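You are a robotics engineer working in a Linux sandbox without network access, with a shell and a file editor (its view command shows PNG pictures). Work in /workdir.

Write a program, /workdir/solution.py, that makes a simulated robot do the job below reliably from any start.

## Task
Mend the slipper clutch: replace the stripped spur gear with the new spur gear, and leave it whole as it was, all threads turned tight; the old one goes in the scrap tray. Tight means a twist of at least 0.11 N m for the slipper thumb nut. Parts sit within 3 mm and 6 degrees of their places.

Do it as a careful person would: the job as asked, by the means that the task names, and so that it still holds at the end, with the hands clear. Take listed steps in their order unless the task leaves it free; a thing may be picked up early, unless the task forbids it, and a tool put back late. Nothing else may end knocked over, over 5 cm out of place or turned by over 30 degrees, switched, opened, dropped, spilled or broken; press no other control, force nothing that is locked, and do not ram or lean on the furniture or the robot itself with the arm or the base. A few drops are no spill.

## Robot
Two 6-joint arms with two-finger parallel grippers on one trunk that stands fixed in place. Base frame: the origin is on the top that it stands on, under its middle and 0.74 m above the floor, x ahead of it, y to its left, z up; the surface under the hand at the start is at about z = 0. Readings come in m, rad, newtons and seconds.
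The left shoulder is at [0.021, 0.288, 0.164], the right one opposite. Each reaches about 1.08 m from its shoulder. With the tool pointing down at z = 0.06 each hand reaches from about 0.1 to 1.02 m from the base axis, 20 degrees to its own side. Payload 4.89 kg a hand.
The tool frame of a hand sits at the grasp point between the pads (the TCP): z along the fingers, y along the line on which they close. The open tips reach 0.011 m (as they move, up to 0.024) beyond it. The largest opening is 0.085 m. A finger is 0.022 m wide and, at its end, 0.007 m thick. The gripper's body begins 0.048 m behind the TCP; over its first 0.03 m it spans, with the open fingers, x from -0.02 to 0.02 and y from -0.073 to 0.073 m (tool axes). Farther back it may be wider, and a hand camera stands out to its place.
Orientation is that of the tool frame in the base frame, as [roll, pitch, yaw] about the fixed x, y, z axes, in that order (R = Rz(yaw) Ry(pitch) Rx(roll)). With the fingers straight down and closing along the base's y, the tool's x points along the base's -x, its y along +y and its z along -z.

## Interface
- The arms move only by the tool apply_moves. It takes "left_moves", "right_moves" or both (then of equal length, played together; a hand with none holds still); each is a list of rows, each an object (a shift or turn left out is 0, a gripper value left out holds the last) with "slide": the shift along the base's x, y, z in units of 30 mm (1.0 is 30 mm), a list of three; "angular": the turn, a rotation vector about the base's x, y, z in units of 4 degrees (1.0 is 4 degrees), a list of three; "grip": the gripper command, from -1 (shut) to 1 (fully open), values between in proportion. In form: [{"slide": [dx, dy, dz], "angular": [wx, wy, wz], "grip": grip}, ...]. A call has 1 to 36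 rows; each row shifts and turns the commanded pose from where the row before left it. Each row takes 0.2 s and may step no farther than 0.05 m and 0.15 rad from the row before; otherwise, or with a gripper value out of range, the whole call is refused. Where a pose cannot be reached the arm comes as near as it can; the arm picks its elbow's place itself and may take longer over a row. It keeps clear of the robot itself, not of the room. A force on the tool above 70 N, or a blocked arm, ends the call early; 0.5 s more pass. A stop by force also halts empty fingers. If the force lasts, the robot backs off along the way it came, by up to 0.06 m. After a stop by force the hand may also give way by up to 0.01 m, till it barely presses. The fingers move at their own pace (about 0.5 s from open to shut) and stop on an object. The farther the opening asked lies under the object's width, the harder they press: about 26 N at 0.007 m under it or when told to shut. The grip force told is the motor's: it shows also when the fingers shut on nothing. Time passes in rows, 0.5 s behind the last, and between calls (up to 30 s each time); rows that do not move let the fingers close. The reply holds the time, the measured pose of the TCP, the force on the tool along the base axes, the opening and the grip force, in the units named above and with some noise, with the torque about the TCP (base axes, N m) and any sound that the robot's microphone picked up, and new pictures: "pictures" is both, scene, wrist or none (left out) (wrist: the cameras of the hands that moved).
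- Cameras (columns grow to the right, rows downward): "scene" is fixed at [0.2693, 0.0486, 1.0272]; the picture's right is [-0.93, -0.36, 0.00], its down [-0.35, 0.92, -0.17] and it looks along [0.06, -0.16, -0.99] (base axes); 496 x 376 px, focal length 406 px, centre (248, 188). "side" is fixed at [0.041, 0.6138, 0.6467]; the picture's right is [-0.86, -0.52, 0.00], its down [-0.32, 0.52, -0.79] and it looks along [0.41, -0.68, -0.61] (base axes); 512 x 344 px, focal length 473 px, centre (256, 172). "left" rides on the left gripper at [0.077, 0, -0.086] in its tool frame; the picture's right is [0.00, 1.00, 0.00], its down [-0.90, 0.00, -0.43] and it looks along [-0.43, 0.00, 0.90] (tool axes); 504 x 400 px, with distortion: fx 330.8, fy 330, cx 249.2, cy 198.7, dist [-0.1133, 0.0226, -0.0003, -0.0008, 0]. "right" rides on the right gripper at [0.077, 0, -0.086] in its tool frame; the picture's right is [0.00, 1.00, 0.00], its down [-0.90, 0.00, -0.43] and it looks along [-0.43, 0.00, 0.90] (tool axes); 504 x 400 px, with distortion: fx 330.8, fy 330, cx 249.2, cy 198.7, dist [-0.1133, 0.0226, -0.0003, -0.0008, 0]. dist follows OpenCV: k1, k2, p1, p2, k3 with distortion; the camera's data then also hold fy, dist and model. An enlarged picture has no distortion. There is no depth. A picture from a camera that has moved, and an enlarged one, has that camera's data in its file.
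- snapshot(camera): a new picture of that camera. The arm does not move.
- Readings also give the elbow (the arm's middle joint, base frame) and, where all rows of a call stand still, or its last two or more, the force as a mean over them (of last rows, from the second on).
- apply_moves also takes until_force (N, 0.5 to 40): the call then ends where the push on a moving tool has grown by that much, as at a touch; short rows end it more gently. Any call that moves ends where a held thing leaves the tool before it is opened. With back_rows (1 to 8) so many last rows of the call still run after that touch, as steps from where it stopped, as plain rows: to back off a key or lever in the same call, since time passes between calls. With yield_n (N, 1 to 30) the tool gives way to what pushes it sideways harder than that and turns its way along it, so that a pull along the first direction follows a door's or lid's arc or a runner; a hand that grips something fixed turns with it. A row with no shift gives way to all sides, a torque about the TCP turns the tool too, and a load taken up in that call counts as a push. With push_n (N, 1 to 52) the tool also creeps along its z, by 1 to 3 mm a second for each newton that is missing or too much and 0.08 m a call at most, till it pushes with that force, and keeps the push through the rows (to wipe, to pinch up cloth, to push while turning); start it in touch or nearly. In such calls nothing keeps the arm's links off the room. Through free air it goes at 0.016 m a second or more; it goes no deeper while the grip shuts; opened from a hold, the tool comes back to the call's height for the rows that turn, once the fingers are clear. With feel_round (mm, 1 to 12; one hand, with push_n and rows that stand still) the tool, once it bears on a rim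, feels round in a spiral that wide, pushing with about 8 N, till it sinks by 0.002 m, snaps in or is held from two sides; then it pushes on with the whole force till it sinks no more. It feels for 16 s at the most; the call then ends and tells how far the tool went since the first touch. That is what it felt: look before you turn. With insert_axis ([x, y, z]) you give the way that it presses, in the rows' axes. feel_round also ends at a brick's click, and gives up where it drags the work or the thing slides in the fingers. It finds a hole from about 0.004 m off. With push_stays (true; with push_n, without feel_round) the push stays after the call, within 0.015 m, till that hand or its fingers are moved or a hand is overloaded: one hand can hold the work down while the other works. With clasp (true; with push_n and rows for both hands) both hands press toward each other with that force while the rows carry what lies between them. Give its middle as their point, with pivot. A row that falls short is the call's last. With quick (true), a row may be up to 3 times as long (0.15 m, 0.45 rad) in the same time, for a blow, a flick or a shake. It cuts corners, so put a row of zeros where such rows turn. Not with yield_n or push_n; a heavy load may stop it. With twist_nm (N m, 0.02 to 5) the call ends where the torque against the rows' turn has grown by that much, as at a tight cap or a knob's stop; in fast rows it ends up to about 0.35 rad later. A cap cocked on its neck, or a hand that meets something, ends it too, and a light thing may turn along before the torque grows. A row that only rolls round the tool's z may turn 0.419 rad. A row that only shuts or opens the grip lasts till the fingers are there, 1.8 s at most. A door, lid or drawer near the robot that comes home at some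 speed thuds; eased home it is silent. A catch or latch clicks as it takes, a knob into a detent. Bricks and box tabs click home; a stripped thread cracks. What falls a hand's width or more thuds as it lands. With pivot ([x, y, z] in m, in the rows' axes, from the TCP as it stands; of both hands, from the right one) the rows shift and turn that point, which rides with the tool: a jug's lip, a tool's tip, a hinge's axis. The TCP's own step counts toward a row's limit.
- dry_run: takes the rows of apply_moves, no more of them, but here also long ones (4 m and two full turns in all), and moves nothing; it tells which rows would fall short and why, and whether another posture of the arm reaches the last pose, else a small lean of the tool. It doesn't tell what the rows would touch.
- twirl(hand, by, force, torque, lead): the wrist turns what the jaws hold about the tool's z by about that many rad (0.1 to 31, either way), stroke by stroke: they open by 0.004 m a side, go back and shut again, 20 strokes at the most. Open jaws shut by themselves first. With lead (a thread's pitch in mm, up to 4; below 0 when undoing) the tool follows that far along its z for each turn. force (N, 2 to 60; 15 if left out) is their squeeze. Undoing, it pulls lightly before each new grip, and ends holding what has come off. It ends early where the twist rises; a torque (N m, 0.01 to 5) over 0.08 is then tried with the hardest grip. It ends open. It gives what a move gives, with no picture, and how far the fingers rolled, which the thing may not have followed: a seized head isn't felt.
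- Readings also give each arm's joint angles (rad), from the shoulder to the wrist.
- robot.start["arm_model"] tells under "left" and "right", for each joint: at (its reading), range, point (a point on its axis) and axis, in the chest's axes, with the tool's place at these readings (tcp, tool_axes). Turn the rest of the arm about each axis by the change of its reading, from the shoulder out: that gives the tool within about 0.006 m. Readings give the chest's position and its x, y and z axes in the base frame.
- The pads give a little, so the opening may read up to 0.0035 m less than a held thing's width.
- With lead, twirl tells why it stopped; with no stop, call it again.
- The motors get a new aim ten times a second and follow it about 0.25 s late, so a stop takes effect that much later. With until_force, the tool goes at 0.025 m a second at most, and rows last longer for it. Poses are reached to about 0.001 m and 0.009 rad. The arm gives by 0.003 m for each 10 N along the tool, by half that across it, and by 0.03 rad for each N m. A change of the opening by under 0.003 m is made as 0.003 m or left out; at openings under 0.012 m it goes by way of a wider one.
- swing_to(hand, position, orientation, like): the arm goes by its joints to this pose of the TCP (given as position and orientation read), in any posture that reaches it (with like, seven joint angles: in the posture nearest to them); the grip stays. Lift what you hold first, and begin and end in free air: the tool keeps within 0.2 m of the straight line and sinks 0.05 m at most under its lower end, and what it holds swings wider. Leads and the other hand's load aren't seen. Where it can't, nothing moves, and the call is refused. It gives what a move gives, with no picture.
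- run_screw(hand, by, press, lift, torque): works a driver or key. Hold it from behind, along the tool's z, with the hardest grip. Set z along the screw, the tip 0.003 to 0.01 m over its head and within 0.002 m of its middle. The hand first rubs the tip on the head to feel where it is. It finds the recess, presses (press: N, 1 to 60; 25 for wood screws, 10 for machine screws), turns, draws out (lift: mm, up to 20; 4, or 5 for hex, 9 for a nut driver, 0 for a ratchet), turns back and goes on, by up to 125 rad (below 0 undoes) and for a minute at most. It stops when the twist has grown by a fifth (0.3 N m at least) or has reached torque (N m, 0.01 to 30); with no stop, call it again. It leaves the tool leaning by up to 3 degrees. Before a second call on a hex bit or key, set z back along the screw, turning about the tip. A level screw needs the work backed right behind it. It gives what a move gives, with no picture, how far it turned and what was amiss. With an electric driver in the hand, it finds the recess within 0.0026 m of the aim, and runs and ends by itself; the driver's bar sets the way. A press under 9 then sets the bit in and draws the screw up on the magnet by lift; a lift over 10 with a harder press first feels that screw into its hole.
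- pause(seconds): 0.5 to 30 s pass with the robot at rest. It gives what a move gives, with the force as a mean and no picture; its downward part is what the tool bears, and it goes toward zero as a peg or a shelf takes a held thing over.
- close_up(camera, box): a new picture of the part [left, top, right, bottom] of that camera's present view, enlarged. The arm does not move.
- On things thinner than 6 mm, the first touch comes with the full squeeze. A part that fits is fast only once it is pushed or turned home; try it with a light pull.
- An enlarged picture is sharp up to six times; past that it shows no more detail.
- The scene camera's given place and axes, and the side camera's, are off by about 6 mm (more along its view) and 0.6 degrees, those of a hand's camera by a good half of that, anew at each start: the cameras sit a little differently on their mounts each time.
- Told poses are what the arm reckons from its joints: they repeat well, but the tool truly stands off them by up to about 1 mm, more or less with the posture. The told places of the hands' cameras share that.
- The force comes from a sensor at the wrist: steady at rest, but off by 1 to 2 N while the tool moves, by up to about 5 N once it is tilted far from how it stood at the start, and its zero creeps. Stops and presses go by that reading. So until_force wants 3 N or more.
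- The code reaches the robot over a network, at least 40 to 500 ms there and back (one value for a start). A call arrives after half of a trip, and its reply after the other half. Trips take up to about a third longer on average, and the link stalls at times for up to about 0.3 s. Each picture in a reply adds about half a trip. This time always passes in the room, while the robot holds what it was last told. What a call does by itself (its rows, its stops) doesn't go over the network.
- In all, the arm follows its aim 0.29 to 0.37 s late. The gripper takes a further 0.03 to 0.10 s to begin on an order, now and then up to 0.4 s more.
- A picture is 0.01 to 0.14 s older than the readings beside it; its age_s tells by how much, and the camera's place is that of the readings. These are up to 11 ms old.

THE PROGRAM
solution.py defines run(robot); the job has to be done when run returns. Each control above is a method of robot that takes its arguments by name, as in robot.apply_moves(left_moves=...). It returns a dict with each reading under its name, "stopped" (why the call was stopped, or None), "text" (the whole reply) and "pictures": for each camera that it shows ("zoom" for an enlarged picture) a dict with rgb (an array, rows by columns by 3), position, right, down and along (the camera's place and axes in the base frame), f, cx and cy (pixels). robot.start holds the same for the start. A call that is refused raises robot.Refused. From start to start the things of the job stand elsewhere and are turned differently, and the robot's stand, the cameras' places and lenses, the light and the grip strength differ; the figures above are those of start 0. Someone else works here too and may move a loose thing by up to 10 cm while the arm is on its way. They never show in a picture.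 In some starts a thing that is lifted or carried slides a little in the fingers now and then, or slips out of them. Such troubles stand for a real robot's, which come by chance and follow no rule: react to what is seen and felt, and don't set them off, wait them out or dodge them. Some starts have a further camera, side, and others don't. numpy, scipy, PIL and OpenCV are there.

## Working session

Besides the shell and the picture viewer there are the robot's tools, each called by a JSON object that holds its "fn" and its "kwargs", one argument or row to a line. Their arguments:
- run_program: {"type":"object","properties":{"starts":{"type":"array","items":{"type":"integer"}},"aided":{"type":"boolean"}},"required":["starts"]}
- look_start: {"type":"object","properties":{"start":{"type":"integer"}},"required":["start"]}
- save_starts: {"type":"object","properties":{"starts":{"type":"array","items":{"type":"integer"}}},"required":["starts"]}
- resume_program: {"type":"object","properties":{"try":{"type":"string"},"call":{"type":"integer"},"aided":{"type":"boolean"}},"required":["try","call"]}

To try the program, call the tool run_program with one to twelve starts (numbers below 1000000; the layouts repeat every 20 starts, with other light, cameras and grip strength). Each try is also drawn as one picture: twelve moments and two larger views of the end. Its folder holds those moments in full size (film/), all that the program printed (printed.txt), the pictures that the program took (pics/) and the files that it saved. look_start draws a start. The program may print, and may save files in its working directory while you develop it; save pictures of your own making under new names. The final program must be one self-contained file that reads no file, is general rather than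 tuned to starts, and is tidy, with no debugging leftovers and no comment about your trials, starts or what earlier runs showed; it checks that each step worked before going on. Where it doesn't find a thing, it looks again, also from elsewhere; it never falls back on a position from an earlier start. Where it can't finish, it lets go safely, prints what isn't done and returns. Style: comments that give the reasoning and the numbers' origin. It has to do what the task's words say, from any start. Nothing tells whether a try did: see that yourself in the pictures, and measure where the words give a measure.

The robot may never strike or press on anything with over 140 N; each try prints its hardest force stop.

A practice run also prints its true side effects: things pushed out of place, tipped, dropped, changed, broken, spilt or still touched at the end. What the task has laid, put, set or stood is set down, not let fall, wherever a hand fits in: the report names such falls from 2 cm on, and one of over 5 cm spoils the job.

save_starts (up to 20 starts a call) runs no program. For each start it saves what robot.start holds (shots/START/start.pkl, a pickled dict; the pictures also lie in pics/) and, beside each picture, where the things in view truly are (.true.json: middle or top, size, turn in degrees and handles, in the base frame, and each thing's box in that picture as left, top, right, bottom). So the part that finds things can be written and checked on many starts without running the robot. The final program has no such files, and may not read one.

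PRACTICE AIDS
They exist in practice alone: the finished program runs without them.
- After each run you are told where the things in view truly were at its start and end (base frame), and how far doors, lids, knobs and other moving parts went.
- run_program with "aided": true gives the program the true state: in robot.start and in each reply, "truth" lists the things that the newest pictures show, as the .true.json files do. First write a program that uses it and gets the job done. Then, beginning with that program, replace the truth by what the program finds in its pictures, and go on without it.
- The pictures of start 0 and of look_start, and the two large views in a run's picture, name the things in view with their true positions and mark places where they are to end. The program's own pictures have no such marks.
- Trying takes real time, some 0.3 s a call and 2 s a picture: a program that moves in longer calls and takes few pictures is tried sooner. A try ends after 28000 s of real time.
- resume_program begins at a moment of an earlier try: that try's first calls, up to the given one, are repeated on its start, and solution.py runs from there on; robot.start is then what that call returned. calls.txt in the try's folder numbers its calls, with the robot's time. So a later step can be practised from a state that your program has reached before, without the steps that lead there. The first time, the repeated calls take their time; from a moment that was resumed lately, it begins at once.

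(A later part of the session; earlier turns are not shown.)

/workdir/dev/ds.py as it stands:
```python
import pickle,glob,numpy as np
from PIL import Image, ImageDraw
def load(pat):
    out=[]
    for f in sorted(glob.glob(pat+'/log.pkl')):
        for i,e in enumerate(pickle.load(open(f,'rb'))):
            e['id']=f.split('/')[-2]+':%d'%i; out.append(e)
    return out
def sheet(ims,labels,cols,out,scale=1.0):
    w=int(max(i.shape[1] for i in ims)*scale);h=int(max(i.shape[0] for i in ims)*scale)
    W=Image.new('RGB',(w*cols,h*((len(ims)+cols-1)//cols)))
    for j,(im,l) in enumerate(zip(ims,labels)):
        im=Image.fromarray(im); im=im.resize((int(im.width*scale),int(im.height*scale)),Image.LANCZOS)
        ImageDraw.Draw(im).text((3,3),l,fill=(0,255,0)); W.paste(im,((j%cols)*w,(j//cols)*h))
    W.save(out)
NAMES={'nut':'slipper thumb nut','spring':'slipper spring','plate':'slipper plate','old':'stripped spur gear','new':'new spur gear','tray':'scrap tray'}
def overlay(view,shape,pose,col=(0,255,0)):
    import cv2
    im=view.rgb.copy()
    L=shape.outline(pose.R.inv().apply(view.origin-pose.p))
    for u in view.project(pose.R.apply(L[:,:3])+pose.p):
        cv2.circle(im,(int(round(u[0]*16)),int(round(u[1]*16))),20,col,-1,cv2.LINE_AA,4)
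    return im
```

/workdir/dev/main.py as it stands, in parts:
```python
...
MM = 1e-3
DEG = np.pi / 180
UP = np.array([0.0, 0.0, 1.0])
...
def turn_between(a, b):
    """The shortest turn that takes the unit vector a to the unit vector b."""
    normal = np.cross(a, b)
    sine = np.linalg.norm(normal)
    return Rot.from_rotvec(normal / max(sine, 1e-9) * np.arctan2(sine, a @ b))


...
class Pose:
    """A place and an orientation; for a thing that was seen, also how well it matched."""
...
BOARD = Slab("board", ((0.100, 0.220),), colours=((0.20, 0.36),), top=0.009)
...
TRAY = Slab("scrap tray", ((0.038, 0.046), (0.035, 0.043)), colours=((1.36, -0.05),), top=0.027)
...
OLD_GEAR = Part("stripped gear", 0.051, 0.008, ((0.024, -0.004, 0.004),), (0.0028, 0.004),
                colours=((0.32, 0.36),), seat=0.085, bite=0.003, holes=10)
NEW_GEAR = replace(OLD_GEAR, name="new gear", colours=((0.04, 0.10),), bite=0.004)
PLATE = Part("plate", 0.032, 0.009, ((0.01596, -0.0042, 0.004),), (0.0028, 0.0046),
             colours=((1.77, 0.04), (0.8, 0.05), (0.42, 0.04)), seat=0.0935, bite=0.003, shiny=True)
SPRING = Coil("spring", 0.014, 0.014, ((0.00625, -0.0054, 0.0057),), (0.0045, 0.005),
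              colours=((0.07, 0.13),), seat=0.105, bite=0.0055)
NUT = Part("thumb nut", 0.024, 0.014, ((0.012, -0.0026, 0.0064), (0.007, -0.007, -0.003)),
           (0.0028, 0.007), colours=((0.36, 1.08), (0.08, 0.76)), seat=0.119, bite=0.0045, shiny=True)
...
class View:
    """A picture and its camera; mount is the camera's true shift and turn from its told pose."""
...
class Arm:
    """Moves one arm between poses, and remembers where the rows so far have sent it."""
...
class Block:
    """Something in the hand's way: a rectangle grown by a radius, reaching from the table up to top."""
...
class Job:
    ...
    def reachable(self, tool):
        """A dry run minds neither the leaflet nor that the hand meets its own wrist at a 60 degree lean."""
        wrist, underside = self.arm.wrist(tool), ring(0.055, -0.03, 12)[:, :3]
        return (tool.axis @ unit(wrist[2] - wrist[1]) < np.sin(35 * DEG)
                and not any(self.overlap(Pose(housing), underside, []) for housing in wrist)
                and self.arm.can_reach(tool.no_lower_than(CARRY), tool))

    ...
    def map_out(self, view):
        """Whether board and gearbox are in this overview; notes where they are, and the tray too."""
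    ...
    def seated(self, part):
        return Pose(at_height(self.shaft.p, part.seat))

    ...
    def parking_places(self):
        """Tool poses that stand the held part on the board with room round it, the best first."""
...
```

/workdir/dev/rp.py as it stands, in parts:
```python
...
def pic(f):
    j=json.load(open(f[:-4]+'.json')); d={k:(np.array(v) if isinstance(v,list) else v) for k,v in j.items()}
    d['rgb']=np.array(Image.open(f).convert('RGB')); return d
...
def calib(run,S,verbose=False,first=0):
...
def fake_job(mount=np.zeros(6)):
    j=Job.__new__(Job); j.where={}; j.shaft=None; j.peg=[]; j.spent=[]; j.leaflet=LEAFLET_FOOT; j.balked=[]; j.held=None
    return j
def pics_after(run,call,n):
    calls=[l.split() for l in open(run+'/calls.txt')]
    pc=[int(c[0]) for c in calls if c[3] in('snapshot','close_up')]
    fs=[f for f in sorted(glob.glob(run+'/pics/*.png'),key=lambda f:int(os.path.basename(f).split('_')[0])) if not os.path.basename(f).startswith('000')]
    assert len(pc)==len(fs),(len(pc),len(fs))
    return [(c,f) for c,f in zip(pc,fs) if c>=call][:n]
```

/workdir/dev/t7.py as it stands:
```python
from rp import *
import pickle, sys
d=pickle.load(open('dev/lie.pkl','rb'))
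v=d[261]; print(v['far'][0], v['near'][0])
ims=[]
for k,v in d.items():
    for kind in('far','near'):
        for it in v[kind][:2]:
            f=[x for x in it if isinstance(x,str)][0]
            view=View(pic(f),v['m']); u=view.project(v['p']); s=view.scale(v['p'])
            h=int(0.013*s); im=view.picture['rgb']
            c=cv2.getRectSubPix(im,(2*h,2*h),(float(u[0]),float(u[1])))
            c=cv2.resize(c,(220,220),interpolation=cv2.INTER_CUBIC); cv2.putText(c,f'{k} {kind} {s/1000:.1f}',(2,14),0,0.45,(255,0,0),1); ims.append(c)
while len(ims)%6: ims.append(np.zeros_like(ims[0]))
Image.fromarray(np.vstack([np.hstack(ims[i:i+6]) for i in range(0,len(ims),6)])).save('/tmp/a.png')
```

```bash
cd /workdir; sed -n 900,1500p dev/main.py
```

```text
        # The housing can hide so much of the foot's blue that its length is taken for its breadth.
        base = strongest(fit(BASE, [view], Pose(base.p, base.R * about_z(turn)), 0.025, spin=6 * DEG)
                         for turn in (0, np.pi / 2))
        if min(board.score, base.score) < GOOD_MATCH:
            return False
        self.where[BOARD] = board
        base = base.at(0)
        if self.shaft is None or apart(self.shaft.p, base.p) > 8 * MM:
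            self.shaft = base
        # The pinion is the brass disc 32 mm to one side of the shaft; the foot is 4 mm longer there.
        pinion = ring(4 * MM, 0.09, 12, (0, -0.028))[:, :3]
        sides = [Pose(base.p, base.R * about_z(turn)) for turn in (0, np.pi)]
        brass = [tints(view.colours_at(side.world(pinion)))[..., 1].mean() for side in sides]
        side = sides[int(np.argmax(brass))]
        self.shaft = Pose(side.world([0, 0.004, 0]) if self.shaft is base else self.shaft.p, side.R)
        return True

    def calibrate(self):
        """Looks at the nut from several sides, since the camera is up to 1 cm off its told place."""
        top, sightings = at_height(self.shaft.p, NUT.seat + NUT.height / 2), []
        self.arm.grip(0.06)
        for x, y, z, yaw in ((0, 0, 0.21, 15), (0, 0, 0.165, 15), (0, 0, 0.165, -60), (0, 0, 0.165, -165),
                             (0.03, 0.02, 0.21, -90), (-0.02, -0.02, 0.18, -90), (0, 0, 0.165, -90)):
            self.try_move(Pose(at_height(top, z) + [x, y, 0], pointing_down(yaw * DEG)))
            middle = top - NUT.height / 2 * UP
            view = self.camera.zoom(middle, 0.028)
            nut = view and fit_part(NUT, [view], Pose(middle), 0.014, 0.015)
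            if nut and nut.score > GOOD_MATCH:
                sightings.append((view.picture, view.project(nut.p + NUT.height / 2 * UP)))
        while len(sightings) >= 5:
            mount, top, misses = solve_mount(sightings, top)
            if misses.max() < MM:
                break
            del sightings[misses.argmax()]
        else:
            raise Setback("too few views agree on where the thumb nut is")
        self.camera.mount = mount
        self.shaft = Pose(at_height(top, 0), self.shaft.R)
        for part in (OLD_GEAR, PLATE, SPRING, NUT):
            self.where[part] = self.seated(part)

    def seated(self, part):
        return Pose(at_height(self.shaft.p, part.seat))

    def on_shaft(self, pose):
        return apart(pose.p, self.shaft.p) < 6 * MM and pose.p[2] > HUB.seat

    def take_stock(self):
        """Also takes a picture from each outlook, against which a part that goes astray will stand out."""
        self.first_views = dict(self.overviews())
        self.find_tray()
        spare = self.search(NEW_GEAR)
        if spare.p[2] > BOARD.top + NEW_GEAR.height:
            self.peg = [Block(Pose(spare.p), (0, 0), 9 * MM, spare.p[2] + 3 * MM)]

    def overviews(self):
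        """The overview of the board, then views from beside it."""
        if not self.held:
            self.arm.grip(0.085)
        for outlook in ((0, 0), (0.06, 0), (0, 0.12), (-0.06, 0), (0, -0.12)):
            try:
                view = self.overview(*outlook)
            except Setback:
                continue
            if not any(outlook):
                self.map_out(view)
            yield outlook, view

    def find_tray(self):
        for _, view in self.overviews():
            plan = self.plan_of(view, TRAY.top - 5 * MM)
            rough = plan.rectangle(plan.mask(TRAY) & self.before_leaflet(plan), 6 * MM)
            if rough is None:
                continue
            top = TRAY.top - BOARD.top * (self.board_block().distance(rough.p) > 0)
            close = self.camera.zoom(rough.p, 0.07)
            tray = close and fit(TRAY, [close], rough.at(top), 8 * MM, spin=8 * DEG)
            if tray and tray.score > GOOD_MATCH:
                self.where[TRAY] = tray
                return tray
        raise Setback("the tray is not in any picture")

    def before_leaflet(self, plan):
        """Leaves out the parts that are only printed on the leaflet."""
        return self.ahead(plan.points) < LEAFLET_FOOT + 0.015

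    def search(self, part):
        """Finds a part wherever and however it lies. A weak match counts only for want of a better."""
        self.where.pop(part, None)
        finds, enough = [], GOOD_MATCH + (0.15 if part is PLATE else 0.05)  # the tray's red walls mimic it
        for guess in self.guesses(part):
            if all(apart(guess.p, found.p) > 0.01 for found in finds):
                finds += filter(None, [self.measure(part, guess)])
            if finds and finds[-1].score > enough:
                break
        if not finds:
            raise Setback(f"the {part.name} is not in any picture")
        found = self.where[part] = strongest(finds)
        self.leaflet = max(self.leaflet, self.ahead(found.p) + part.width / 2)
        return found

    def guesses(self, part):
        """Rough poses of what may be the part, from one outlook after another."""
        if all(other.seat < part.seat for other, pose in self.where.items() if self.on_shaft(pose)):
            yield self.seated(part)  # it may have fallen on to the shaft, where it hardly stands out
        for outlook, view in self.overviews():
            guesses = []
            for place in self.likely_places(part, view, self.first_views.get(outlook, view)):
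                guesses += filter(None, [self.identify(part, view.origin, place)])
                if guesses and guesses[-1].score > GOOD_MATCH + 0.25:
                    break
            # Among middling matches the order of the places tells more than the scores.
            yield from sorted(guesses, key=lambda guess: -np.digitize(guess.score, [GOOD_MATCH, 0.6]))[:3]

    def likely_places(self, part, view, first_view):
        """Patches of the part's colour, above all where the picture has changed for no known reason."""
        plan, first = (self.plan_of(v, BOARD.top + part.height, view.origin) for v in (view, first_view))
        likely, changed = self.before_leaflet(plan), plan.changed_since(first).astype(float)
        for other, pose in self.where.items():
            if other is TRAY:  # which is as red as the plate
                likely &= Block(pose, TRAY.rims[0], 0.01, 0).distance(plan.points) > 0
            elif isinstance(other, Part):
                larger = (view.origin[2] - plan.level) / (view.origin[2] - pose.p[2])
                middle = view.origin + larger * (pose.p - view.origin)
                changed[plan.near(middle, larger * other.width / 2 + 6 * MM)] *= 0.1
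        return plan.blobs(part, likely + 10 * plan.mean(changed, 0.7 * part.width), 6)

    def identify(self, part, eye, place):
        """A first pose for the part, if it is what the hand camera sees toward place."""
        sight = np.linspace(eye, place + 0.05 * (place - eye), 200)
        under = self.ground(sight, self.blocks()) + part.height / 2
        place = sight[np.argmax(sight[:, 2] <= under)] if (sight[:, 2] <= under).any() else place
        view = self.camera.zoom(place, part.width / 2 + 0.015)
        best, reach = None, 5 * MM + part.width / 10
        for R in attitudes(part) if view else ():
            guess = fit_part(part, [view], Pose(place, R), reach, part.width / 2, 25 * DEG)
            if guess.score > (best.score if best else PART_MATCH) and colour_fits(part, view, guess):
                best = guess
                if best.score > GOOD_MATCH + 0.2:
                    break
        if best:  # one view tells the distance poorly, but the part cannot be sunk in the table
            sunk = max(part.half_height(best.axis) - best.p[2], 0)
            return best.shifted(sunk * (eye - best.p) / (eye - best.p)[2])

    def measure(self, part, guess):
        """The part's whole pose, from close views from up to three sides."""
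        views, yaws, blocks, hand = [], [], self.blocks(), hand_points(0.085)
        if not self.held:
            self.arm.grip(0.085)
        for yaw in np.array([0, -120, -180, 90, -60, 45, -90, -150]) * DEG:
            tool = Pose(at_height(guess.p, max(CARRY, guess.p[2] + 0.07)), pointing_down(yaw))
            sight = np.linspace(guess.p, tool.world(self.camera.place), 40)[2:]
            if (len(views) == 3 or any(abs(wrap(yaw - other)) < 55 * DEG for other in yaws)
                    or (sight[:, 2] < self.ground(sight, blocks)).sum() > 2
                    or self.overlap(tool, hand, blocks) or not self.reachable(tool)):
                continue
            self.travel(tool)
            views.append(self.camera.zoom(guess.p, part.width / 2 + 0.018))
            yaws.append(yaw)
        views = [view for view in views if view]
        if len(views) < 2:
            return None
        best = fit_part(part, views, Pose(guess.p), 0.01, 0.02)  # most often it stands upright
        for R in [guess.R] + attitudes(part):
            if best.score > GOOD_MATCH + 0.2:
                break
            found = fit_part(part, views[:1], Pose(guess.p, R), 8 * MM, 0.015, 25 * DEG)
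            found = fit_part(part, views, found, MM, 0.02, 8 * DEG)
            best = strongest([best, found])
        rivals = [best]
        if part is NUT:  # the same knurled drum, with the collar at its other end
            rivals.append(Pose(best.world(sum(NUT.drums[0][1:]) * UP), best.R * FLIP))
        best = strongest(fit_part(part, views, rival, MM, 2 * MM, 8 * DEG) for rival in rivals)
        if best.score < GOOD_MATCH - 0.07 or not any(colour_fits(part, view, best) for view in views):
            return None
        if self.solid_at(best.p):  # the vise's screw, for one, looks much like the spring
            return None
        if part is not NUT and best.axis[2] < 0:
            best = replace(best, R=best.R * FLIP)  # all but the nut are alike on both faces
        if best.axis[2] > np.cos((18 if part is SPRING else 3) * DEG):
            best = replace(best, R=about_z(best.yaw))  # upright, as near as can be told
            standing = self.ground(best.p[None], blocks)[0] + part.height / 2
            if abs(best.p[2] - standing) < 3 * MM:
                best = replace(best, p=at_height(best.p, standing))
        return best

    def sight(self, part, pose, reach, **options):
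        """The part's pose now; if it is no longer there, its place is forgotten."""
        seen = self.camera.see(part, pose, reach, **options)
        if seen is None:
            self.where.pop(part, None)
            raise Setback(f"the {part.name} is not where it should be")
        self.where[part] = seen
        return seen

    # ---- picking up

    def grasps(self, part, pose):
        """Tool poses across the part's width, each with its opening and how far it may be raised.

        Deep grasps along the part's axis come first. In a tight spot the hand leans, opens
        less, stays higher, or takes the part with one edge of its pads.
        """
        options = []
        for turn, lean in product(np.arange(-180, 180, 22.5) * DEG, np.linspace(*LEANS, 19)):
            R = pointing_down(self.work_yaw + turn, lean)
            closing = R.apply([0, 1, 0])
            askew = closing @ pose.axis
            if abs(askew) > 0.2:
                continue
            R = turn_between(closing, (closing - askew * pose.axis) / np.sqrt(1 - askew ** 2)) * R
            facing = -R.apply(UP) @ pose.axis
            slant = np.arccos(np.clip(facing if part is NUT else abs(facing), -1, 1))
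            for gap, slack, aside in product((0.014, 0.007), (0.002, 0.008), (0, 0.006, -0.006)):
                cost = slant + 0.03 * abs(turn) + abs(askew) / 2
                cost += 0.06 * (gap < 0.01) + 0.15 * (slack > 0.002) + 0.4 * bool(aside)
                tool = Pose(pose.p - R.apply([aside, 0, grip_depth(part)]), R)
                options.append((cost, tool, part.width + gap, slack))
        return [option[1:] for option in sorted(options, key=lambda option: option[0])]

    def clear_grasps(self, part, pose):
        """The grasps that, raised a little if need be, touch nothing else on the way in."""
        blocks = self.blocks(without=part)
        for tool, opening, slack in self.grasps(part, pose):
            hand = np.vstack([hand_points(opening), hand_points(part.width)])
            rise = self.overlap(tool, hand, blocks)
            tool = tool.shifted(rise * UP)
            shallow = rise > slack or tool.world(hand)[:, 2].min() > pose.p[2] - MM
            tried = any(apart(tool.p, other.p) < 5 * MM and (other.R.inv() * tool.R).magnitude() < 20 * DEG
                        for other in self.balked)
            way_in = (tool.shifted(-back * tool.axis) for back in np.linspace(HOVER, 5 * MM, 7))
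            if not (shallow or tried or any(self.overlap(step, hand, blocks) for step in way_in)):
                yield tool, opening

    def plan_grasp(self, part, pose):
        for tool, opening in islice(self.clear_grasps(part, pose), 500):
            if self.reachable(tool):
                return tool, opening
        self.where.pop(part, None)
        self.balked.clear()
        raise NoGrasp(f"the fingers cannot get at the {part.name}")

    def reach_round(self, part):
        """Brings the open fingers round the part, looking on the way and again when they are there."""
        pose = self.where.get(part) or self.search(part)
        tool, opening = self.plan_grasp(part, pose)
        hover = tool.shifted(-HOVER * tool.axis)
        self.travel(hover.no_lower_than(CARRY))
        self.arm.grip(opening)
        self.balked.append(tool)  # stays if the hand does not get there
        self.travel(hover)
        shift = self.sight(part, pose, 7 * MM).p - pose.p
        if np.linalg.norm(shift) > 2 * MM:
            self.move(hover.shifted(shift))
        self.move(tool.shifted(shift), step=3 * MM, until_force=GUARD)
        self.balked.pop()
        shift = self.sight(part, self.where[part], 3 * MM).p - pose.p
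        self.arm.settle(tool.p + shift)

    def pick_up(self, part):
        """Leaves the part in the fingers at carrying height."""
        if self.held is part:
            return
        self.reach_round(part)
        if self.on_shaft(self.where[part]):
            if part is NUT:
                self.unscrew()
            if part is OLD_GEAR and self.mesh is None:
                self.mesh = self.where[part].yaw
        self.close_on(part)
        # A part that binds on the shaft or the peg must not lift what it sits on.
        self.move(self.arm.aim.shifted(0.02 * UP).no_lower_than(CARRY), step=3 * MM, until_force=GUARD)

    def close_on(self, part):
        hold = self.arm.pose.relative(self.where.pop(part))
        self.arm.grip(0)
        if abs(self.arm.read("opening") - part.width) > 3.5 * MM:
            self.arm.grip(part.width + 0.01)
            raise Setback(f"the fingers missed the {part.name}")
        if part is not NUT and hold.axis[2] > 0:
            hold = replace(hold, R=hold.R * FLIP)
        self.held, self.hold = part, Pose(hold.p * [1, 0, 1], hold.R)  # the pads centre it between them

    def let_go(self, gap=0.008):
        self.arm.grip(self.held.width + gap)
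        self.held = None

    # ---- setting down

    @property
    def slant(self):
        """The angle, about the closing line, between the held part's axis and the tool's."""
        return np.arctan2(-self.hold.axis[0], -self.hold.axis[2])

    def placing(self, point, floor, yaw, extra_lean=0.0):
        """The tool pose at that yaw that stands the held part on floor, as upright as can be."""
        R = pointing_down(yaw, np.clip(extra_lean - self.slant, *LEANS))
        middle = at_height(point, floor + self.held.half_height(R.apply(self.hold.axis)))
        return Pose(middle - R.apply(self.hold.p), R)

    def set_down(self, tool, gap):
        """Lowers the part till it is borne, and lets go; returns where it should now lie."""
        self.travel(tool.shifted(12 * MM * UP))  # it may have slid down in the fingers
        if self.try_move(tool.shifted(-10 * MM * UP), step=MM, until_force=TOUCH):
            raise Setback(f"nothing is under the {self.held.name}")
        laid = self.arm.pose.carrying(self.hold)
        self.let_go(gap)
        self.move(self.arm.aim.shifted(0.045 * UP))
        return laid

    def parking_places(self):
        """Tool poses that stand the held part on the board with room round it, the best first."""
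        part, board, blocks = self.held, self.where[BOARD], self.blocks()
        half = np.array(BOARD.rims[0]) - part.width / 2 - 0.018
        spots = board.world([(x, y, 0) for x, y in product(np.linspace(-half[0], half[0], 9),
                                                           np.linspace(-half[1], half[1], 25))])
        room = np.min([block.distance(spots) for block in blocks + self.spent], axis=0) - part.width / 2
        # Close to the trunk and the arms' feet the hand can take only a few poses.
        cramp = sum(np.maximum(radius - np.hypot(*(spots[:, :2] - foot).T), 0) for foot, radius in
                    (((0, 0), 0.2), ((0.06, 0.42), 0.3), ((0.06, -0.42), 0.36)))
        cost = np.hypot(*(spots - self.shaft.p).T[:2]) - 5 * np.minimum(room, 0.04) + 3 * cramp
        hand = np.vstack([hand_points(part.width + 0.014), hand_points(part.width)])
        for index in np.argsort(cost):
            if room[index] < 0.012:
                continue
            for turn in np.array([0, 45, -45, 90, -90, 135, -135, 180]) * DEG:
                tool = self.placing(spots[index], BOARD.top, self.work_yaw + turn)
                rise = self.overlap(tool, hand, blocks)
                if rise < 7 * MM and (rise < 2 * MM or abs(self.slant) > 10 * DEG):
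                    yield spots[index], tool.shifted(max(rise - MM, 0) * UP)

    def park(self):
        """Stands the held part on bare board. A part that lay on its side is set upright by this."""
        part = self.held
        for spot, tool in islice(self.parking_places(), 100):
            if self.reachable(tool):
                break
        else:
            raise Setback(f"there is no room for the {part.name}")
        self.travel(tool.at(CARRY))
        self.spent.append(Block(Pose(spot), (0, 0), part.width / 2, 0))  # stays if this fails
        view = self.camera.zoom(spot, part.width / 2 + 0.01) if abs(self.slant) < 10 * DEG else None
        if view:
            plan = Plan(view, spot, part.width / 2 + 4 * MM, MM)
            glare = plan.rgb[..., 0] > 240
            if (plan.seen & ~plan.mask(BOARD) & ~glare).mean() > 0.05:
                raise Setback(f"the place for the {part.name} is not bare")
        self.set_down(tool, 0.008)
        self.spent.pop()
        upright = Pose(spot + part.height / 2 * UP)
        self.where[part] = self.camera.see(part, upright, 6 * MM) or self.search(part)

    def take_off(self, part):
        self.pick_up(part)
        self.park()

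    def scrap(self):
        """Sets the stripped gear down in the tray."""
        if TRAY not in self.where:
            self.find_tray()
        try:
            self.pick_up(OLD_GEAR)
        except NoGrasp:
            self.find_tray()
            if self.scrapped():  # it slipped into a corner of the tray, and has to stay there
                return
            raise
        if abs(self.slant) > 25 * DEG:
            self.park()
            self.pick_up(OLD_GEAR)
        # Only along the tray's length is there room for the fingers beside the gear.
        tray = self.where[TRAY]
        for lean, turn, half_turn in product((0, 12, -12, 22, -22), (0, 12, -12), (0, 180)):
            stance = ((half_turn + turn) * DEG, lean * DEG)
            if self.reachable(self.in_tray(tray, *stance)):
                break
        else:
            del self.where[TRAY]
            raise Setback("the tray is out of reach")
        # From low down the gear and the fingers hide half of the rim, so that look is only a check.
        for height, reach, least in ((0.13, 5 * MM, GOOD_MATCH - 0.1), (0.04, MM, PART_MATCH - 0.1)):
            self.travel(self.in_tray(tray, *stance).shifted(height * UP))
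            view = self.camera.zoom(tray.p, 0.06)
            tray = view and fit(TRAY, [view], tray, reach, spin=reach / 0.07)
            if not tray or tray.score < least:
                del self.where[TRAY]
                raise Setback("the tray is not where it was")
            self.where[TRAY] = tray
        self.where[OLD_GEAR] = self.set_down(self.in_tray(tray, *stance), 0.004)
        self.travel(self.arm.aim.at(CARRY))
        if not self.scrapped():
            raise Setback("the stripped gear is not lying in the tray")

    def in_tray(self, tray, turn, lean):
        return self.placing(tray.p, tray.p[2] - TRAY_DEPTH, tray.yaw + turn, lean)

    def scrapped(self):
        """Whether the hand camera sees the tray where it was, and the stripped gear flat on its floor."""
        tray = self.where[TRAY]
        view = self.camera.zoom(tray.p, 0.06)
        if view:
            tray = fit(TRAY, [view], tray, 8 * MM, spin=8 * DEG)
            gear = fit_part(OLD_GEAR, [view], tray.shifted((OLD_GEAR.height / 2 - TRAY_DEPTH) * UP), 0.017)
            if tray.score > PART_MATCH and gear.score > GOOD_MATCH:
                self.where.update({TRAY: tray, OLD_GEAR: gear})
                return True
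        self.where.pop(OLD_GEAR, None)
        del self.where[TRAY]
        return False

    def check_tray(self):
        if not self.held:
            self.find_tray()
            if self.scrapped():
                return
        self.scrap()

    # ---- fitting on the shaft

    def fit_to_mount(self):
        """The fingers must not foul the gearbox, and must be able to straighten round the nut."""
        off_axis, slant = (3.5 * MM, 8 * DEG) if self.held is NUT else (8 * MM, 21 * DEG)
        sagged = self.hold.p[2] - grip_depth(self.held)
        return abs(self.hold.p[0]) < off_axis and abs(self.slant) < slant and sagged < 4 * MM

    def out_of_mesh(self, gear):
        """The least turn that gives a gear's teeth and holes the places that the stripped one's had."""
        return wrap(self.mesh - gear.yaw, 0, HOLE_PITCH)

    def mounting(self, z, yaw):
        """The tool pose near that yaw that has the held part on the shaft's line, its middle at z."""
        if self.held is NEW_GEAR:
            yaw += self.out_of_mesh(self.placing(self.shaft.p, 0, yaw).carrying(self.hold))
        return self.placing(self.shaft.p, z - self.held.height / 2, yaw)

    def mounting_yaw(self):
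        """A yaw at which the hand can take the held part down to its seat."""
        blocks = self.blocks()
        hand = hand_points(self.held.width + 0.008)
        for yaw in self.work_yaw + np.array([0, 180, 36, -36, 144, -144]) * DEG:
            home = self.mounting(self.held.seat, yaw)
            if self.overlap(home, hand, blocks) < 4 * MM and self.reachable(home):
                return yaw
        self.park()
        raise Setback("the hand cannot reach the shaft as it holds the part")

    def slide_on(self, part, under, depth):
        """Lowers the part over the shaft till its middle is below depth, and keeps hold of it."""
        self.pick_up(part)
        for _ in range(2):  # from upside down the nut takes two quarter turns
            if not self.fit_to_mount():
                self.park()
                self.pick_up(part)
        start, yaw = SHAFT_TIP + part.height / 2 + 5 * MM, self.mounting_yaw()
        self.travel(self.mounting(start + 0.06, yaw))  # from here the camera sees past the held part
        mark = self.camera.see(under, self.seated(under), 7 * MM)
        if mark is None:
            self.map_out(self.overview())
            raise Setback(f"the {under.name} is not where it was")
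        self.shaft = Pose(at_height(mark.p, 0), self.shaft.R)
        self.move(self.mounting(start, yaw))
        carried = self.arm.pose.carrying(self.hold)  # it matches less well with the pads at its sides
        seen = self.camera.see(part, carried, 4 * MM, 5 * MM, 15 * DEG, least=0.35)
        if seen:
            self.hold = self.arm.pose.relative(seen)
        if not seen or not self.fit_to_mount():
            self.park()
            raise Setback(f"the {part.name} shifted in the fingers")
        self.move(self.mounting(start, yaw))
        self.arm.settle(at_height(self.shaft.p, start), self.hold.p)
        # The bore can catch on the shaft's tip, and again where its thread ends.
        for _ in range(4):
            way = part.seat - 2 * MM - self.arm.pose.world(self.hold.p)[2]
            self.try_move(self.arm.aim.shifted(way * UP), step=MM, until_force=TOUCH)
            if self.arm.pose.world(self.hold.p)[2] < depth:
                return
            self.arm.feel_round()
            self.check_load()
        raise Setback(f"the {part.name} does not go down the shaft")

    def fit_on(self, part, under):
        self.slide_on(part, under, part.seat + 5 * MM)
        self.let_go()
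        self.move(self.arm.aim.at(CARRY))
        seen = self.sight(part, self.seated(part), 2.5 * MM)
        if part is NEW_GEAR and abs(self.out_of_mesh(seen)) > 3 * DEG:  # half of what the task allows
            raise Setback("the new gear turned in the fingers on its way down")

    # ---- the thread

    def centre_on_nut(self):
        """Opens the fingers and sets them true to the nut; returns its height over its seat."""
        self.arm.grip(NUT.width + 0.014)
        below = self.arm.pose.world([0, 0, grip_depth(NUT)])
        view = self.camera.zoom(below, 0.024)
        nut = fit_part(NUT, [view], Pose(below), 5 * MM, 5 * MM)
        if nut.score < GOOD_MATCH:
            self.where.pop(NUT, None)
            raise Setback("the thumb nut is not between the fingers")
        self.where[NUT] = nut
        goal = nut.p + grip_depth(NUT) * UP
        self.move(Pose(goal, self.arm.upright))
        self.arm.settle(goal)
        return nut.p[2] - NUT.seat

    def unscrew(self):
        """One twirl gives two and a half turns, and leaves the hand a little askew and off the nut."""
        for _ in range(5):
            self.arm.twirl(by=-31, lead=-PITCH_MM, torque=0.3)
            if "come off" in self.arm.stopped:
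                self.where[NUT] = Pose(self.arm.pose.world([0, 0, grip_depth(NUT)]))
                return
            if self.centre_on_nut() > THREAD + 0.5 * MM:
                return
        raise Setback("the thumb nut does not come off")

    def fit_nut(self):
        self.slide_on(NUT, PLATE, NUT.seat + THREAD + 2 * MM)
        self.held = None
        if abs(self.hold.p[0]) > 1.2 * MM or abs(self.slant) > 3 * DEG:
            self.centre_on_nut()  # it has slid in the fingers, and a twirl turns about the tool's axis
        for _ in range(6):
            self.arm.twirl(by=31, lead=PITCH_MM, torque=TIGHT - 0.03)
            stiff = "twist" in self.arm.stopped
            if self.centre_on_nut() < 2 * MM and stiff:
                return
        raise Setback("the thumb nut does not go home")

    def tighten(self):
        """Turns on in small steps till the wrist reads the twist, which grows by 0.005 N m a degree.

        It is read right after each step, since the pads creep and it fades within two seconds.
        """
        self.reach_round(NUT)
        zero, readings, self.twist = self.arm.resting_twist(), [0.0], 0.0
        self.arm.grip(0)
        while len(readings) <= 8 and self.twist < TIGHT:
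            self.arm.go(Pose(self.arm.aim.p, about_z(-5 * DEG) * self.arm.aim.R))
            readings.append(self.arm.read("ft_torque")[2] - zero)
            self.twist = max(np.mean(readings[-2:]), readings[-1] - 0.03)  # a lone one needs more margin
        self.arm.grip(NUT.width + 0.014)
        if self.twist < TIGHT:
            raise Setback("the thumb nut is not tight yet")
        if self.centre_on_nut() > 2 * MM:
            raise Setback("the thumb nut is stiff but not home")


def run(robot):
    Job(robot).run()
```

```bash
cd /workdir; cp dev/main.py dev/main_v043.py; ls runs | tail -14; cat runs/043_start290/out.txt | tail -60; cat dev/harness.py; cat dev/p_drop.py; cat dev/rp.py
```

```text
042_start280
042_start281
043_start274
043_start275
043_start277
043_start282
043_start283
043_start284
043_start285
043_start286
043_start287
043_start288
043_start289
043_start290
PLAN {'stripped gear': 1, 'thumb nut': 1}
  find_tray #38 t=50  -> [  -0.5 -160.8   27. ] tilt 0 yaw -0 sc 0.87
    colour new_gear 0.94 [251.44708251953125, 251.15234375, 242.4591522216797] [0.0, 0.03]
  identify #42 t=54 new gear -> [  1.2 134.   20.7] tilt 0 yaw -18 sc 0.83 | err [ 1.2 -0.8  0.7] tilt 0
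    colour new_gear 0.97 [244.376953125, 239.953125, 224.5708770751953] [0.02, 0.06]
  measure #53 t=69 new gear -> [  0.2 134.9  20.1] tilt 0 yaw -18 sc 0.77 | err [0.1 0.1 0.1] tilt 0
  plan_grasp #54 t=69 thumb nut -> [  0.    0.  138.3] tilt 180 yaw 90 sc 0.00 0.0380
    colour thumb_nut 0.97 [143.42251586914062, 98.421875, 29.46160888671875] [0.35, 1.04]
  see #59 t=78 thumb nut -> [ -0.3  -0.1 119. ] tilt 0 yaw 0 sc 0.71 | err [-0.3  0.1  0. ] tilt 0
    colour thumb_nut 0.91 [147.93406677246094, 101.40625, 30.719799041748047] [0.35, 1.05]
  see #61 t=82 thumb nut -> [ -0.1   0.2 119. ] tilt 0 yaw 0 sc 0.89 | err [-0.2  0.4  0. ] tilt 0
   twirl #63 t=152 -16.057 [0.3118, -0.0185, 0.1406] [0.3, 1.1, -0.3] [-0.17, 0.04, -0.01] None 
  centre_on_nut #67 t=156  -> 0.0020
   twirl #68 t=218 -12.566 [0.3118, -0.0178, 0.142] [0.6, 0.6, 0.0] [-0.09, 0.09, 0.0] None 
  centre_on_nut #74 t=224  -> 0.0034
   twirl #75 t=271 -9.425 [0.3117, -0.0183, 0.1475] [0.2, 0.5, -0.5] [-0.07, 0.03, 0.0] it has come off its thread and is still held 
DROP thumb nut at [ 21.  31. 175.] call 79
taking off the thumb nut: the thumb nut slipped out of the fingers
  measure #92 t=294 thumb nut -> None
  identify #96 t=319 thumb nut -> [15.8 89.2 23.6] tilt 59 yaw 178 sc 0.50 | err [ 0.7 -8.7  2.6] tilt 90
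  identify #97 t=319 thumb nut -> None
  identify #98 t=319 thumb nut -> None
  identify #99 t=319 thumb nut -> None
  identify #100 t=319 thumb nut -> None
  identify #101 t=319 thumb nut -> [-21.3 122.6  27.8] tilt 85 yaw 9 sc 0.27 | err [-36.3  24.7   6.8] tilt 90
  measure #112 t=370 thumb nut -> None
  measure #122 t=403 thumb nut -> None
  identify #125 t=428 thumb nut -> [16.2 97.7 22.4] tilt 91 yaw -43 sc 0.50 | err [ 1.2 -0.2  1.4] tilt 90
  identify #126 t=428 thumb nut -> None
  identify #127 t=428 thumb nut -> None
  identify #128 t=428 thumb nut -> [ 16.7 117.9   9.8] tilt 14 yaw 0 sc 0.29 | err [  1.6  20.  -11.2] tilt 90
  identify #129 t=428 thumb nut -> None
  measure #140 t=472 thumb nut -> [15.  98.2 21.5] tilt 89 yaw 141 sc 0.53 | err [-0.1  0.4  0.5] tilt 90
  plan_grasp #141 t=472 thumb nut -> [  7.8 104.3  41.2] tilt 135 yaw -41 sc 0.00 0.0310
   SHORT #147 [300.9 102.5  66. ] [-29.2 -34.2 139.3] off [ 63.8  -0.  -66.5] [-0.   0.2 -0. ] [ 0.5 -0.3  0.   2.8  3.3  1.4  3. ]
taking off the thumb nut: the hand was stopped on its way
  plan_grasp #149 t=510 thumb nut -> [  9.  103.3  41.2] tilt 140 yaw 139 sc 0.00 0.0310
   SHORT #154 [303.8 100.   68. ] [-26.  -30.4 -40.7] off [-28.6   1.5 -34.9] [ 0.  -0.1 -0.3] [ 0.5 -0.1  0.   2.8  3.4  1.4 -0.2]
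taking off the thumb nut: the hand was stopped on its way
  plan_grasp #156 t=524 thumb nut -> [12.9 99.9 41.6] tilt 155 yaw 139 sc 0.00 0.0380
  see #161 t=534 thumb nut -> [14.2 99.1 21.5] tilt 89 yaw 141 sc 0.55 | err [-0.9  1.2  0.5] tilt 90
  see #163 t=537 thumb nut -> [14.2 99.2 21.5] tilt 89 yaw 141 sc 0.61 | err [-0.8  1.3  0.5] tilt 90
   SHORT #167 [323.6  82.5 175. ] [-16.2 -19.1 -40.7] off [-0.7  0.1 -2.1] [-0.  -0.2  0.1] [ 0.5 -0.3  0.   2.4  2.6  1.5 -0.1]
taking off the thumb nut: there is no room for the thumb nut
taking off the thumb nut: there is no room for the thumb nut
taking off the thumb nut: there is no room for the thumb nut
taking off the thumb nut: there is no room for the thumb nut
setting down the thumb nut: there is no room for the thumb nut
setting down the thumb nut: there is no room for the thumb nut
setting down the thumb nut: there is no room for the thumb nut
setting down the thumb nut: there is no room for the thumb nut
setting down the thumb nut: there is no room for the thumb nut
setting down the thumb nut: there is no room for the thumb nut
setting down the thumb nut: there is no room for the thumb nut
Not done: taking off the thumb nut; taking off the spring; taking off the plate; putting the stripped gear in the tray; fitting the new gear; fitting the plate; fitting the spring; screwing on the thumb nut; tightening the thumb nut; checking the tray
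END t=606 calls=190 cpu=164


# ======================= development harness (not part of the final program)
import sys, time, pickle, traceback, functools
np.set_printoptions(precision=1, suppress=True, linewidth=200)
TN = {NUT: 'slipper thumb nut', SPRING: 'slipper spring', PLATE: 'slipper plate', OLD_GEAR: 'stripped spur gear', NEW_GEAR: 'new spur gear', TRAY: 'scrap tray'}
OPT = dict(drop=0)
#OPTIONS
class Tap:
    def __init__(s, r):
        s.r = r; s.start = r.start; s.Refused = r.Refused; s.T = {}; s.t = 0; s.n = 0; s.pics = []; s.up(r.start)
    def up(s, o):
        s.t = o.get('t', s.t)
        for t in o.get('truth', []):
            if 'centre' in t: s.T[t['name']] = t
    def __getattr__(s, k):
        def f(**kw):
            o = getattr(s.r, k)(**kw); s.n += 1; s.up(o)
            if k == 'twirl' or 'feel_round' in kw or (o.get('stopped') and not ('as much as was asked' in o['stopped'] and kw.get('until_force') == TOUCH)) or 'heard' in o['text']:
                print('   %s #%d t=%.0f' % (k, s.n, s.t), o.get('fingers rolled', ''), o.get('left_position'), o.get('left_contact_force'), o.get('left_ft_torque'), str(o.get('stopped'))[:70], [l for l in o['text'].split('\n') if 'heard' in l] or '')
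            return o
        return f
def fmt(x, J):
    if isinstance(x, Pose):
        S = J.shaft.p if J.shaft is not None else 0
        return '%s tilt %.0f yaw %.0f sc %.2f' % ((x.p - S) / MM, np.arccos(np.clip(x.axis[2], -1, 1)) / DEG, x.yaw / DEG, x.score)
    if isinstance(x, (Part, Slab)): return x.name
    if isinstance(x, tuple): return ' '.join(fmt(y, J) for y in x)
    if isinstance(x, float): return '%.4f' % x
    if isinstance(x, np.ndarray): return str(x / MM)
    return str(x) if isinstance(x, (bool, np.bool_, str, type(None))) else ''
def trace(cls, name, J):
    f = getattr(cls, name)
    def g(self, *a, **k):
        r = f(self, *a, **k); j = J[0]; tr = ''
        if a and isinstance(a[0], Part) and isinstance(r, Pose) and TN.get(a[0]) in j.robot.T:
            t = j.robot.T[TN[a[0]]]; tr = ' | err %s tilt %s' % ((r.p - t['centre']) / MM, t['tilt'])
        print('  %s #%d t=%.0f %s -> %s%s' % (name, j.robot.n, j.robot.t, ' '.join(fmt(x, j) for x in a[:1]), fmt(r, j), tr)); sys.stdout.flush()
        return r
    setattr(cls, name, g)
def run(robot):
    real = sys.stdout; sys.stdout = open('out.txt', 'w'); t0 = time.process_time()
    tap = Tap(robot); job = Job(tap); J = [job]
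    trace(Camera, 'see', J)
    for n in ('plan_grasp', 'identify', 'measure', 'find_tray', 'centre_on_nut', 'set_down', 'scrapped'): trace(Job, n, J)
    go = Arm.go
    def go1(self, goal, step=0.03, **o):
        r = go(self, goal, step, **o)
        if not self.stopped and (not r or np.linalg.norm(goal.relative(self.pose).p) > 1.8 * MM):
            off = goal.relative(self.pose); print('   SHORT #%d' % tap.n, goal.p / MM, self.split(goal.R) / DEG, 'off', off.p / MM, off.R.as_rotvec() / DEG, self.read('joint angles'))
        return r
    Arm.go = go1
    cf = colour_fits
    def cf1(part, view, pose):
        if pose.score > 0.55 and pose.axis[2] > 0.95:
            rgb = view.sample(view.picture['rgb'], pose.world(part.skin(pose.local(view.origin))))[0]
            print('    colour %s %.2f %s %s' % (part.name.replace(' ', '_'), coloured_like(part, rgb).mean(), np.median(rgb, 0).tolist(), np.round(np.median(tints(rgb), 0).astype(float), 2).tolist()))
        return cf(part, view, pose)
    globals()['colour_fits'] = cf1
    if 'patch' in globals(): patch(job)
    try: job.run()
    except Exception: traceback.print_exc(file=sys.stdout)
    print('END t=%.0f calls=%d cpu=%.0f' % (tap.t, tap.n, time.process_time() - t0)); sys.stdout.flush(); sys.stdout = real
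    print(''.join(l for l in open('out.txt') if not l.startswith(' '))[-1200:])

def patch(job):
    """Lets one or two parts fall during carrying moves; which ones depends on the start picture."""
    import zlib
    rng = np.random.default_rng(zlib.crc32(job.robot.start['pictures']['scene']['rgb'].tobytes()))
    # (part, number of the carrying move)
    parts = [NUT, SPRING, PLATE, OLD_GEAR, NEW_GEAR]
    plan = {}
    for i in rng.choice(5, NDROP, replace=False):
        plan[parts[i]] = int(rng.integers(1, 4 if parts[i] in (OLD_GEAR, NEW_GEAR) else 9))
    print('PLAN', {p.name: n for p, n in plan.items()})
    go = Arm.go
    def go2(self, goal, step=0.03, **o):
        p = job.held
        if self is job.arm and p in plan and np.linalg.norm(goal.p - self.aim.p) > 0.02:
            plan[p] -= 1
            if plan[p] < 0:
                del plan[p]
                f = rng.uniform(0.15, 0.9)
                a, b = self.split(self.aim.R), self.split(goal.R); m = a + f * (b - a)
                mid = Pose(self.aim.p + f * (goal.p - self.aim.p), Rot.from_rotvec(m * [1, 1, 0]) * about_z(m[2]) * FLIP)
                go(self, mid, step, **o)
                print('DROP', p.name, 'at', np.round((self.pose.p - job.shaft.p) / MM), 'call', job.robot.n)
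                self.grip(p.width + 0.004); self.grip(0)
                return False
        return go(self, goal, step, **o)
    Arm.go = go2
NDROP = 2
import sys,json,glob,os; sys.path.insert(0,'/workdir/dev')
from main import *
from ds import sheet
from PIL import Image
np.set_printoptions(precision=2,suppress=True,linewidth=200)
def pic(f):
    j=json.load(open(f[:-4]+'.json')); d={k:(np.array(v) if isinstance(v,list) else v) for k,v in j.items()}
    d['rgb']=np.array(Image.open(f).convert('RGB')); return d
def draw(view,thing,pose,im=None,col=(0,255,0)):
    im=view.picture['rgb'].copy() if im is None else im
    for u in view.project(pose.world(thing.outline(pose.local(view.origin))[:,:3])):
        cv2.circle(im,(int(round(u[0]*16)),int(round(u[1]*16))),20,col,-1,cv2.LINE_AA,4)
    return im
def calib(run,S,verbose=False,first=0):
    top=np.array([S[0],S[1],0.126]); si=[]; ims=[]
    for f in sorted(glob.glob(run+'/pics/*zoom.png'))[first:first+7]:
        v=View(pic(f)); n=fit_part(NUT,[v],Pose(top-0.007*UP),0.014,0.015)
        si.append((v.picture,v.project(n.p+0.007*UP))); ims.append(draw(v,NUT,n))
        if verbose: print(f[-12:],(n.p+0.007*UP-top)/MM,round(n.score,2))
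    m,t,miss=solve_mount(si,top)
    if verbose:
        print('mount',m[:3]/MM,m[3:]/DEG,'top',(t-top)/MM,'miss',miss/MM)
        for p,px in si:
            v=View(p,m); print('  ',(v.project(t)-px)/v.scale(t)/MM)
    return m,ims
def fake_job(mount=np.zeros(6)):
    j=Job.__new__(Job); j.where={}; j.shaft=None; j.peg=[]; j.spent=[]; j.leaflet=LEAFLET_FOOT; j.balked=[]; j.held=None
    return j
def pics_after(run,call,n):
    calls=[l.split() for l in open(run+'/calls.txt')]
    pc=[int(c[0]) for c in calls if c[3] in('snapshot','close_up')]
    fs=[f for f in sorted(glob.glob(run+'/pics/*.png'),key=lambda f:int(os.path.basename(f).split('_')[0])) if not os.path.basename(f).startswith('000')]
    assert len(pc)==len(fs),(len(pc),len(fs))
    return [(c,f) for c,f in zip(pc,fs) if c>=call][:n]
```

```bash
cd /workdir; ls runs/043_start290 runs/043_start290/pics | head -80; sed -n 155,175p runs/043_start290/calls.txt | cut -c1-220; ls /tmp/*.py 2>/dev/null | tail -20
```

```text
runs/043_start290:
calls.txt
film
film.png
out.txt
pics
printed.txt
solution.py

runs/043_start290/pics:
000_left.json
000_left.png
000_right.json
000_right.png
000_scene.json
000_scene.png
000_side.json
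000_side.png
004_scene.json
004_scene.png
007_left.json
007_left.png
011_zoom.json
011_zoom.png
014_zoom.json
014_zoom.png
016_zoom.json
016_zoom.png
019_zoom.json
019_zoom.png
021_zoom.json
021_zoom.png
024_zoom.json
024_zoom.png
026_zoom.json
026_zoom.png
031_left.json
031_left.png
034_left.json
034_left.png
036_left.json
036_left.png
038_left.json
038_left.png
041_left.json
041_left.png
044_left.json
044_left.png
045_zoom.json
045_zoom.png
049_left.json
049_left.png
050_zoom.json
050_zoom.png
056_zoom.json
056_zoom.png
060_zoom.json
060_zoom.png
063_zoom.json
063_zoom.png
070_zoom.json
070_zoom.png
073_zoom.json
073_zoom.png
078_zoom.json
078_zoom.png
084_zoom.json
084_zoom.png
102_zoom.json
102_zoom.png
105_zoom.json
105_zoom.png
108_zoom.json
108_zoom.png
112_left.json
112_left.png
113_zoom.json
113_zoom.png
114_zoom.json
114_zoom.png
155 524.2 s apply_moves
156 524.8 s dry_run
157 526.3 s apply_moves
158 527.4 s apply_moves
159 528.5 s apply_moves
160 533.5 s apply_moves
161 533.7 s close_up
162 537.3 s apply_moves
163 537.5 s close_up
164 539.0 s apply_moves
165 540.3 s apply_moves
166 548.4 s apply_moves
167 551.2 s apply_moves
168 553.5 s apply_moves
169 554.6 s apply_moves
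170 557.0 s apply_moves
171 558.1 s apply_moves
172 560.5 s apply_moves
173 561.6 s apply_moves
174 565.1 s apply_moves
175 566.2 s apply_moves
/tmp/c1.py
/tmp/c2.py
/tmp/g.py
/tmp/l.py
/tmp/lie_data.py
/tmp/seq.py
/tmp/seq2.py
/tmp/seq3.py
/tmp/t.py
/tmp/t7.py
/tmp/t8.py
/tmp/v.py
```

```bash
cd /workdir; cat /tmp/t8.py; echo ------; cat /tmp/t7.py; cat runs/043_start290/printed.txt | tail -30; cat runs/043_start290/pics/000_left.json; ls shots | head -30
```

```text
import sys,re; sys.path.insert(0,'dev')
from rp import *
run='runs/028_start54'
fs=pics_after(run,403,1)+pics_after(run,409,1)+pics_after(run,434,1)+pics_after(run,447,1)
ims=[]
for c,f in fs:
    im=cv2.resize(pic(f)['rgb'][80:330,90:410],None,fx=2.3,fy=2.3,interpolation=cv2.INTER_CUBIC); cv2.putText(im,str(c),(5,20),0,0.7,(0,255,0),2); ims.append(im)
Image.fromarray(np.vstack([np.hstack(ims[i:i+2]) for i in (0,2)])).save('/tmp/t8.png')
------
import sys,re; sys.path.insert(0,'dev')
from rp import *
PN={'plate':PLATE,'spring':SPRING,'thumb nut':NUT}
ims=[]
for run,name in (('runs/024_start160','thumb nut'),('runs/026_start102','spring')):
    txt=open(run+'/out.txt').read()
    moves=re.findall(r'MOVED (.*?) to \[\s*(\S+)\s+(\S+)\].*floor (\d+) call (\d+)',txt)
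    first=[f for c,f in pics_after(run,1,30) if 'left' in f]
    v=View(pic(first[0])); j=fake_job(); j.map_out(v); S=j.shaft.p
    mount,_=calib(run,S); v0=View(pic(first[1]),mount); j.shaft=None; j.map_out(v0); S=j.shaft.p
    for n,x,y,fl,c in moves:
        if n!=name: continue
        part=PN[n]; true=S+[float(x)*MM,float(y)*MM,float(fl)*MM+part.height/2]
        v=View(pic([f for c,f in pics_after(run,int(c),30) if 'left' in f][0]),mount)
        j.where={BOARD:j.where[BOARD],TRAY:Pose(S+[0,-0.16,0.027]),OLD_GEAR:Pose(S+[0,-0.16,0.016])}
        for o in {NUT:(NEW_GEAR,PLATE,SPRING),SPRING:(NEW_GEAR,PLATE),PLATE:(NEW_GEAR,)}[part]: j.where[o]=j.seated(o)
        pl=list(j.likely_places(part,v,v0)); im=v.picture['rgb'].copy(); im=cv2.resize(im,None,fx=2,fy=2)
        for i,p in enumerate(pl):
            u=(v.project(p)*2).astype(int); cv2.circle(im,tuple(map(int,u)),18,(0,255,0),1); cv2.putText(im,str(i),tuple(map(int,u+15)),0,0.6,(0,255,0),2)
        u=(v.project(true)*2).astype(int); cv2.circle(im,tuple(map(int,u)),26,(255,0,255),1)
        ims.append(im[:560])
Image.fromarray(np.vstack(ims)).save('/tmp/t7.png')
nut': 1}
DROP thumb nut at [ 21.  31. 175.] call 79
taking off the thumb nut: the thumb nut slipped out of the fingers
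taking off the thumb nut: the hand was stopped on its way
taking off the thumb nut: the hand was stopped on its way
taking off the thumb nut: there is no room for the thumb nut
taking off the thumb nut: there is no room for the thumb nut
taking off the thumb nut: there is no room for the thumb nut
taking off the thumb nut: there is no room for the thumb nut
setting down the thumb nut: there is no room for the thumb nut
setting down the thumb nut: there is no room for the thumb nut
setting down the thumb nut: there is no room for the thumb nut
setting down the thumb nut: there is no room for the thumb nut
setting down the thumb nut: there is no room for the thumb nut
setting down the thumb nut: there is no room for the thumb nut
setting down the thumb nut: there is no room for the thumb nut
Not done: taking off the thumb nut; taking off the spring; taking off the plate; putting the stripped gear in the tray; fitting the new gear; fitting the plate; fitting the spring; screwing on the thumb nut; tightening the thumb nut; checking the tray
END t=606 calls=190 cpu=164

{"position": [0.5072, 0.2072, 0.4074], "right": [0.0012, 1.0, -0.0008], "down": [0.9018, -0.0007, 0.4321], "along": [0.4321, -0.0013, -0.9018], "f": 330.8, "cx": 249.2, "cy": 198.7, "fy": 330.0, "dist": [-0.1133, 0.0226, -0.0003, -0.0008, 0], "model": "radial", "age_s": 0.052}0
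1
10
100
101
102
103
104
105
106
107
108
109
11
110
111
112
113
114
115
116
117
118
119
12
120
121
122
123
124
```

```bash
cd /workdir; cat > /tmp/t9.py <<'EOF'
import sys,re,pickle; sys.path.insert(0,'dev')
from rp import *
run='runs/043_start290'
first=[f for c,f in pics_after(run,1,30) if 'left' in f]
v=View(pic(first[0])); j=fake_job(); j.map_out(v); S=j.shaft.p
mount,_=calib(run,S); v0=View(pic(first[1]),mount); j.shaft=None; j.map_out(v0); S=j.shaft.p
print(S, j.shaft.yaw/DEG, j.where[BOARD].p, j.where[BOARD].yaw/DEG, j.work_yaw/DEG)
j.where.update({TRAY:Pose(S+[0,-0.161,0.027]),NEW_GEAR:Pose(S+[0,0.135,0.020])})
for o in (OLD_GEAR,PLATE,SPRING): j.where[o]=j.seated(o)
j.peg=[Block(Pose(S+[0,0.135,0.02]),(0,0),9*MM,0.023)]
st=pickle.load(open('shots/10/start.pkl','rb'))
class R: start=st
arm=Arm(R,'left'); j.arm=arm; arm.can_reach=lambda *a: True
j.held=NUT
for slant in (65,-65,115,-115):
  for aside in (0,6,-6):
    a=slant*DEG
    axis=np.array([-np.sin(a),0,-np.cos(a)])
    j.hold=Pose(np.array([aside*MM,0,0.0193]),turn_between(UP,axis))
    c=list(islice(j.parking_places(),100))
    print(slant,aside,round(j.slant/DEG),len(c),sum(j.reachable(t) for s,t in c))
EOF
python3 /tmp/t9.py
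```

```text
[ 0.31 -0.02  0.  ] -0.37531863181749325 [ 0.31 -0.02  0.01] -0.28719142173707385 -90.37531863181748
65 0 65 100 67
65 6 65 100 68
65 -6 65 100 66
-65 0 -65 100 65
-65 6 -65 0 0
-65 -6 -65 100 67
115 0 115 100 68
115 6 115 100 69
115 -6 115 100 66
-115 0 -115 100 67
-115 6 -115 100 59
-115 -6 -115 100 67
```

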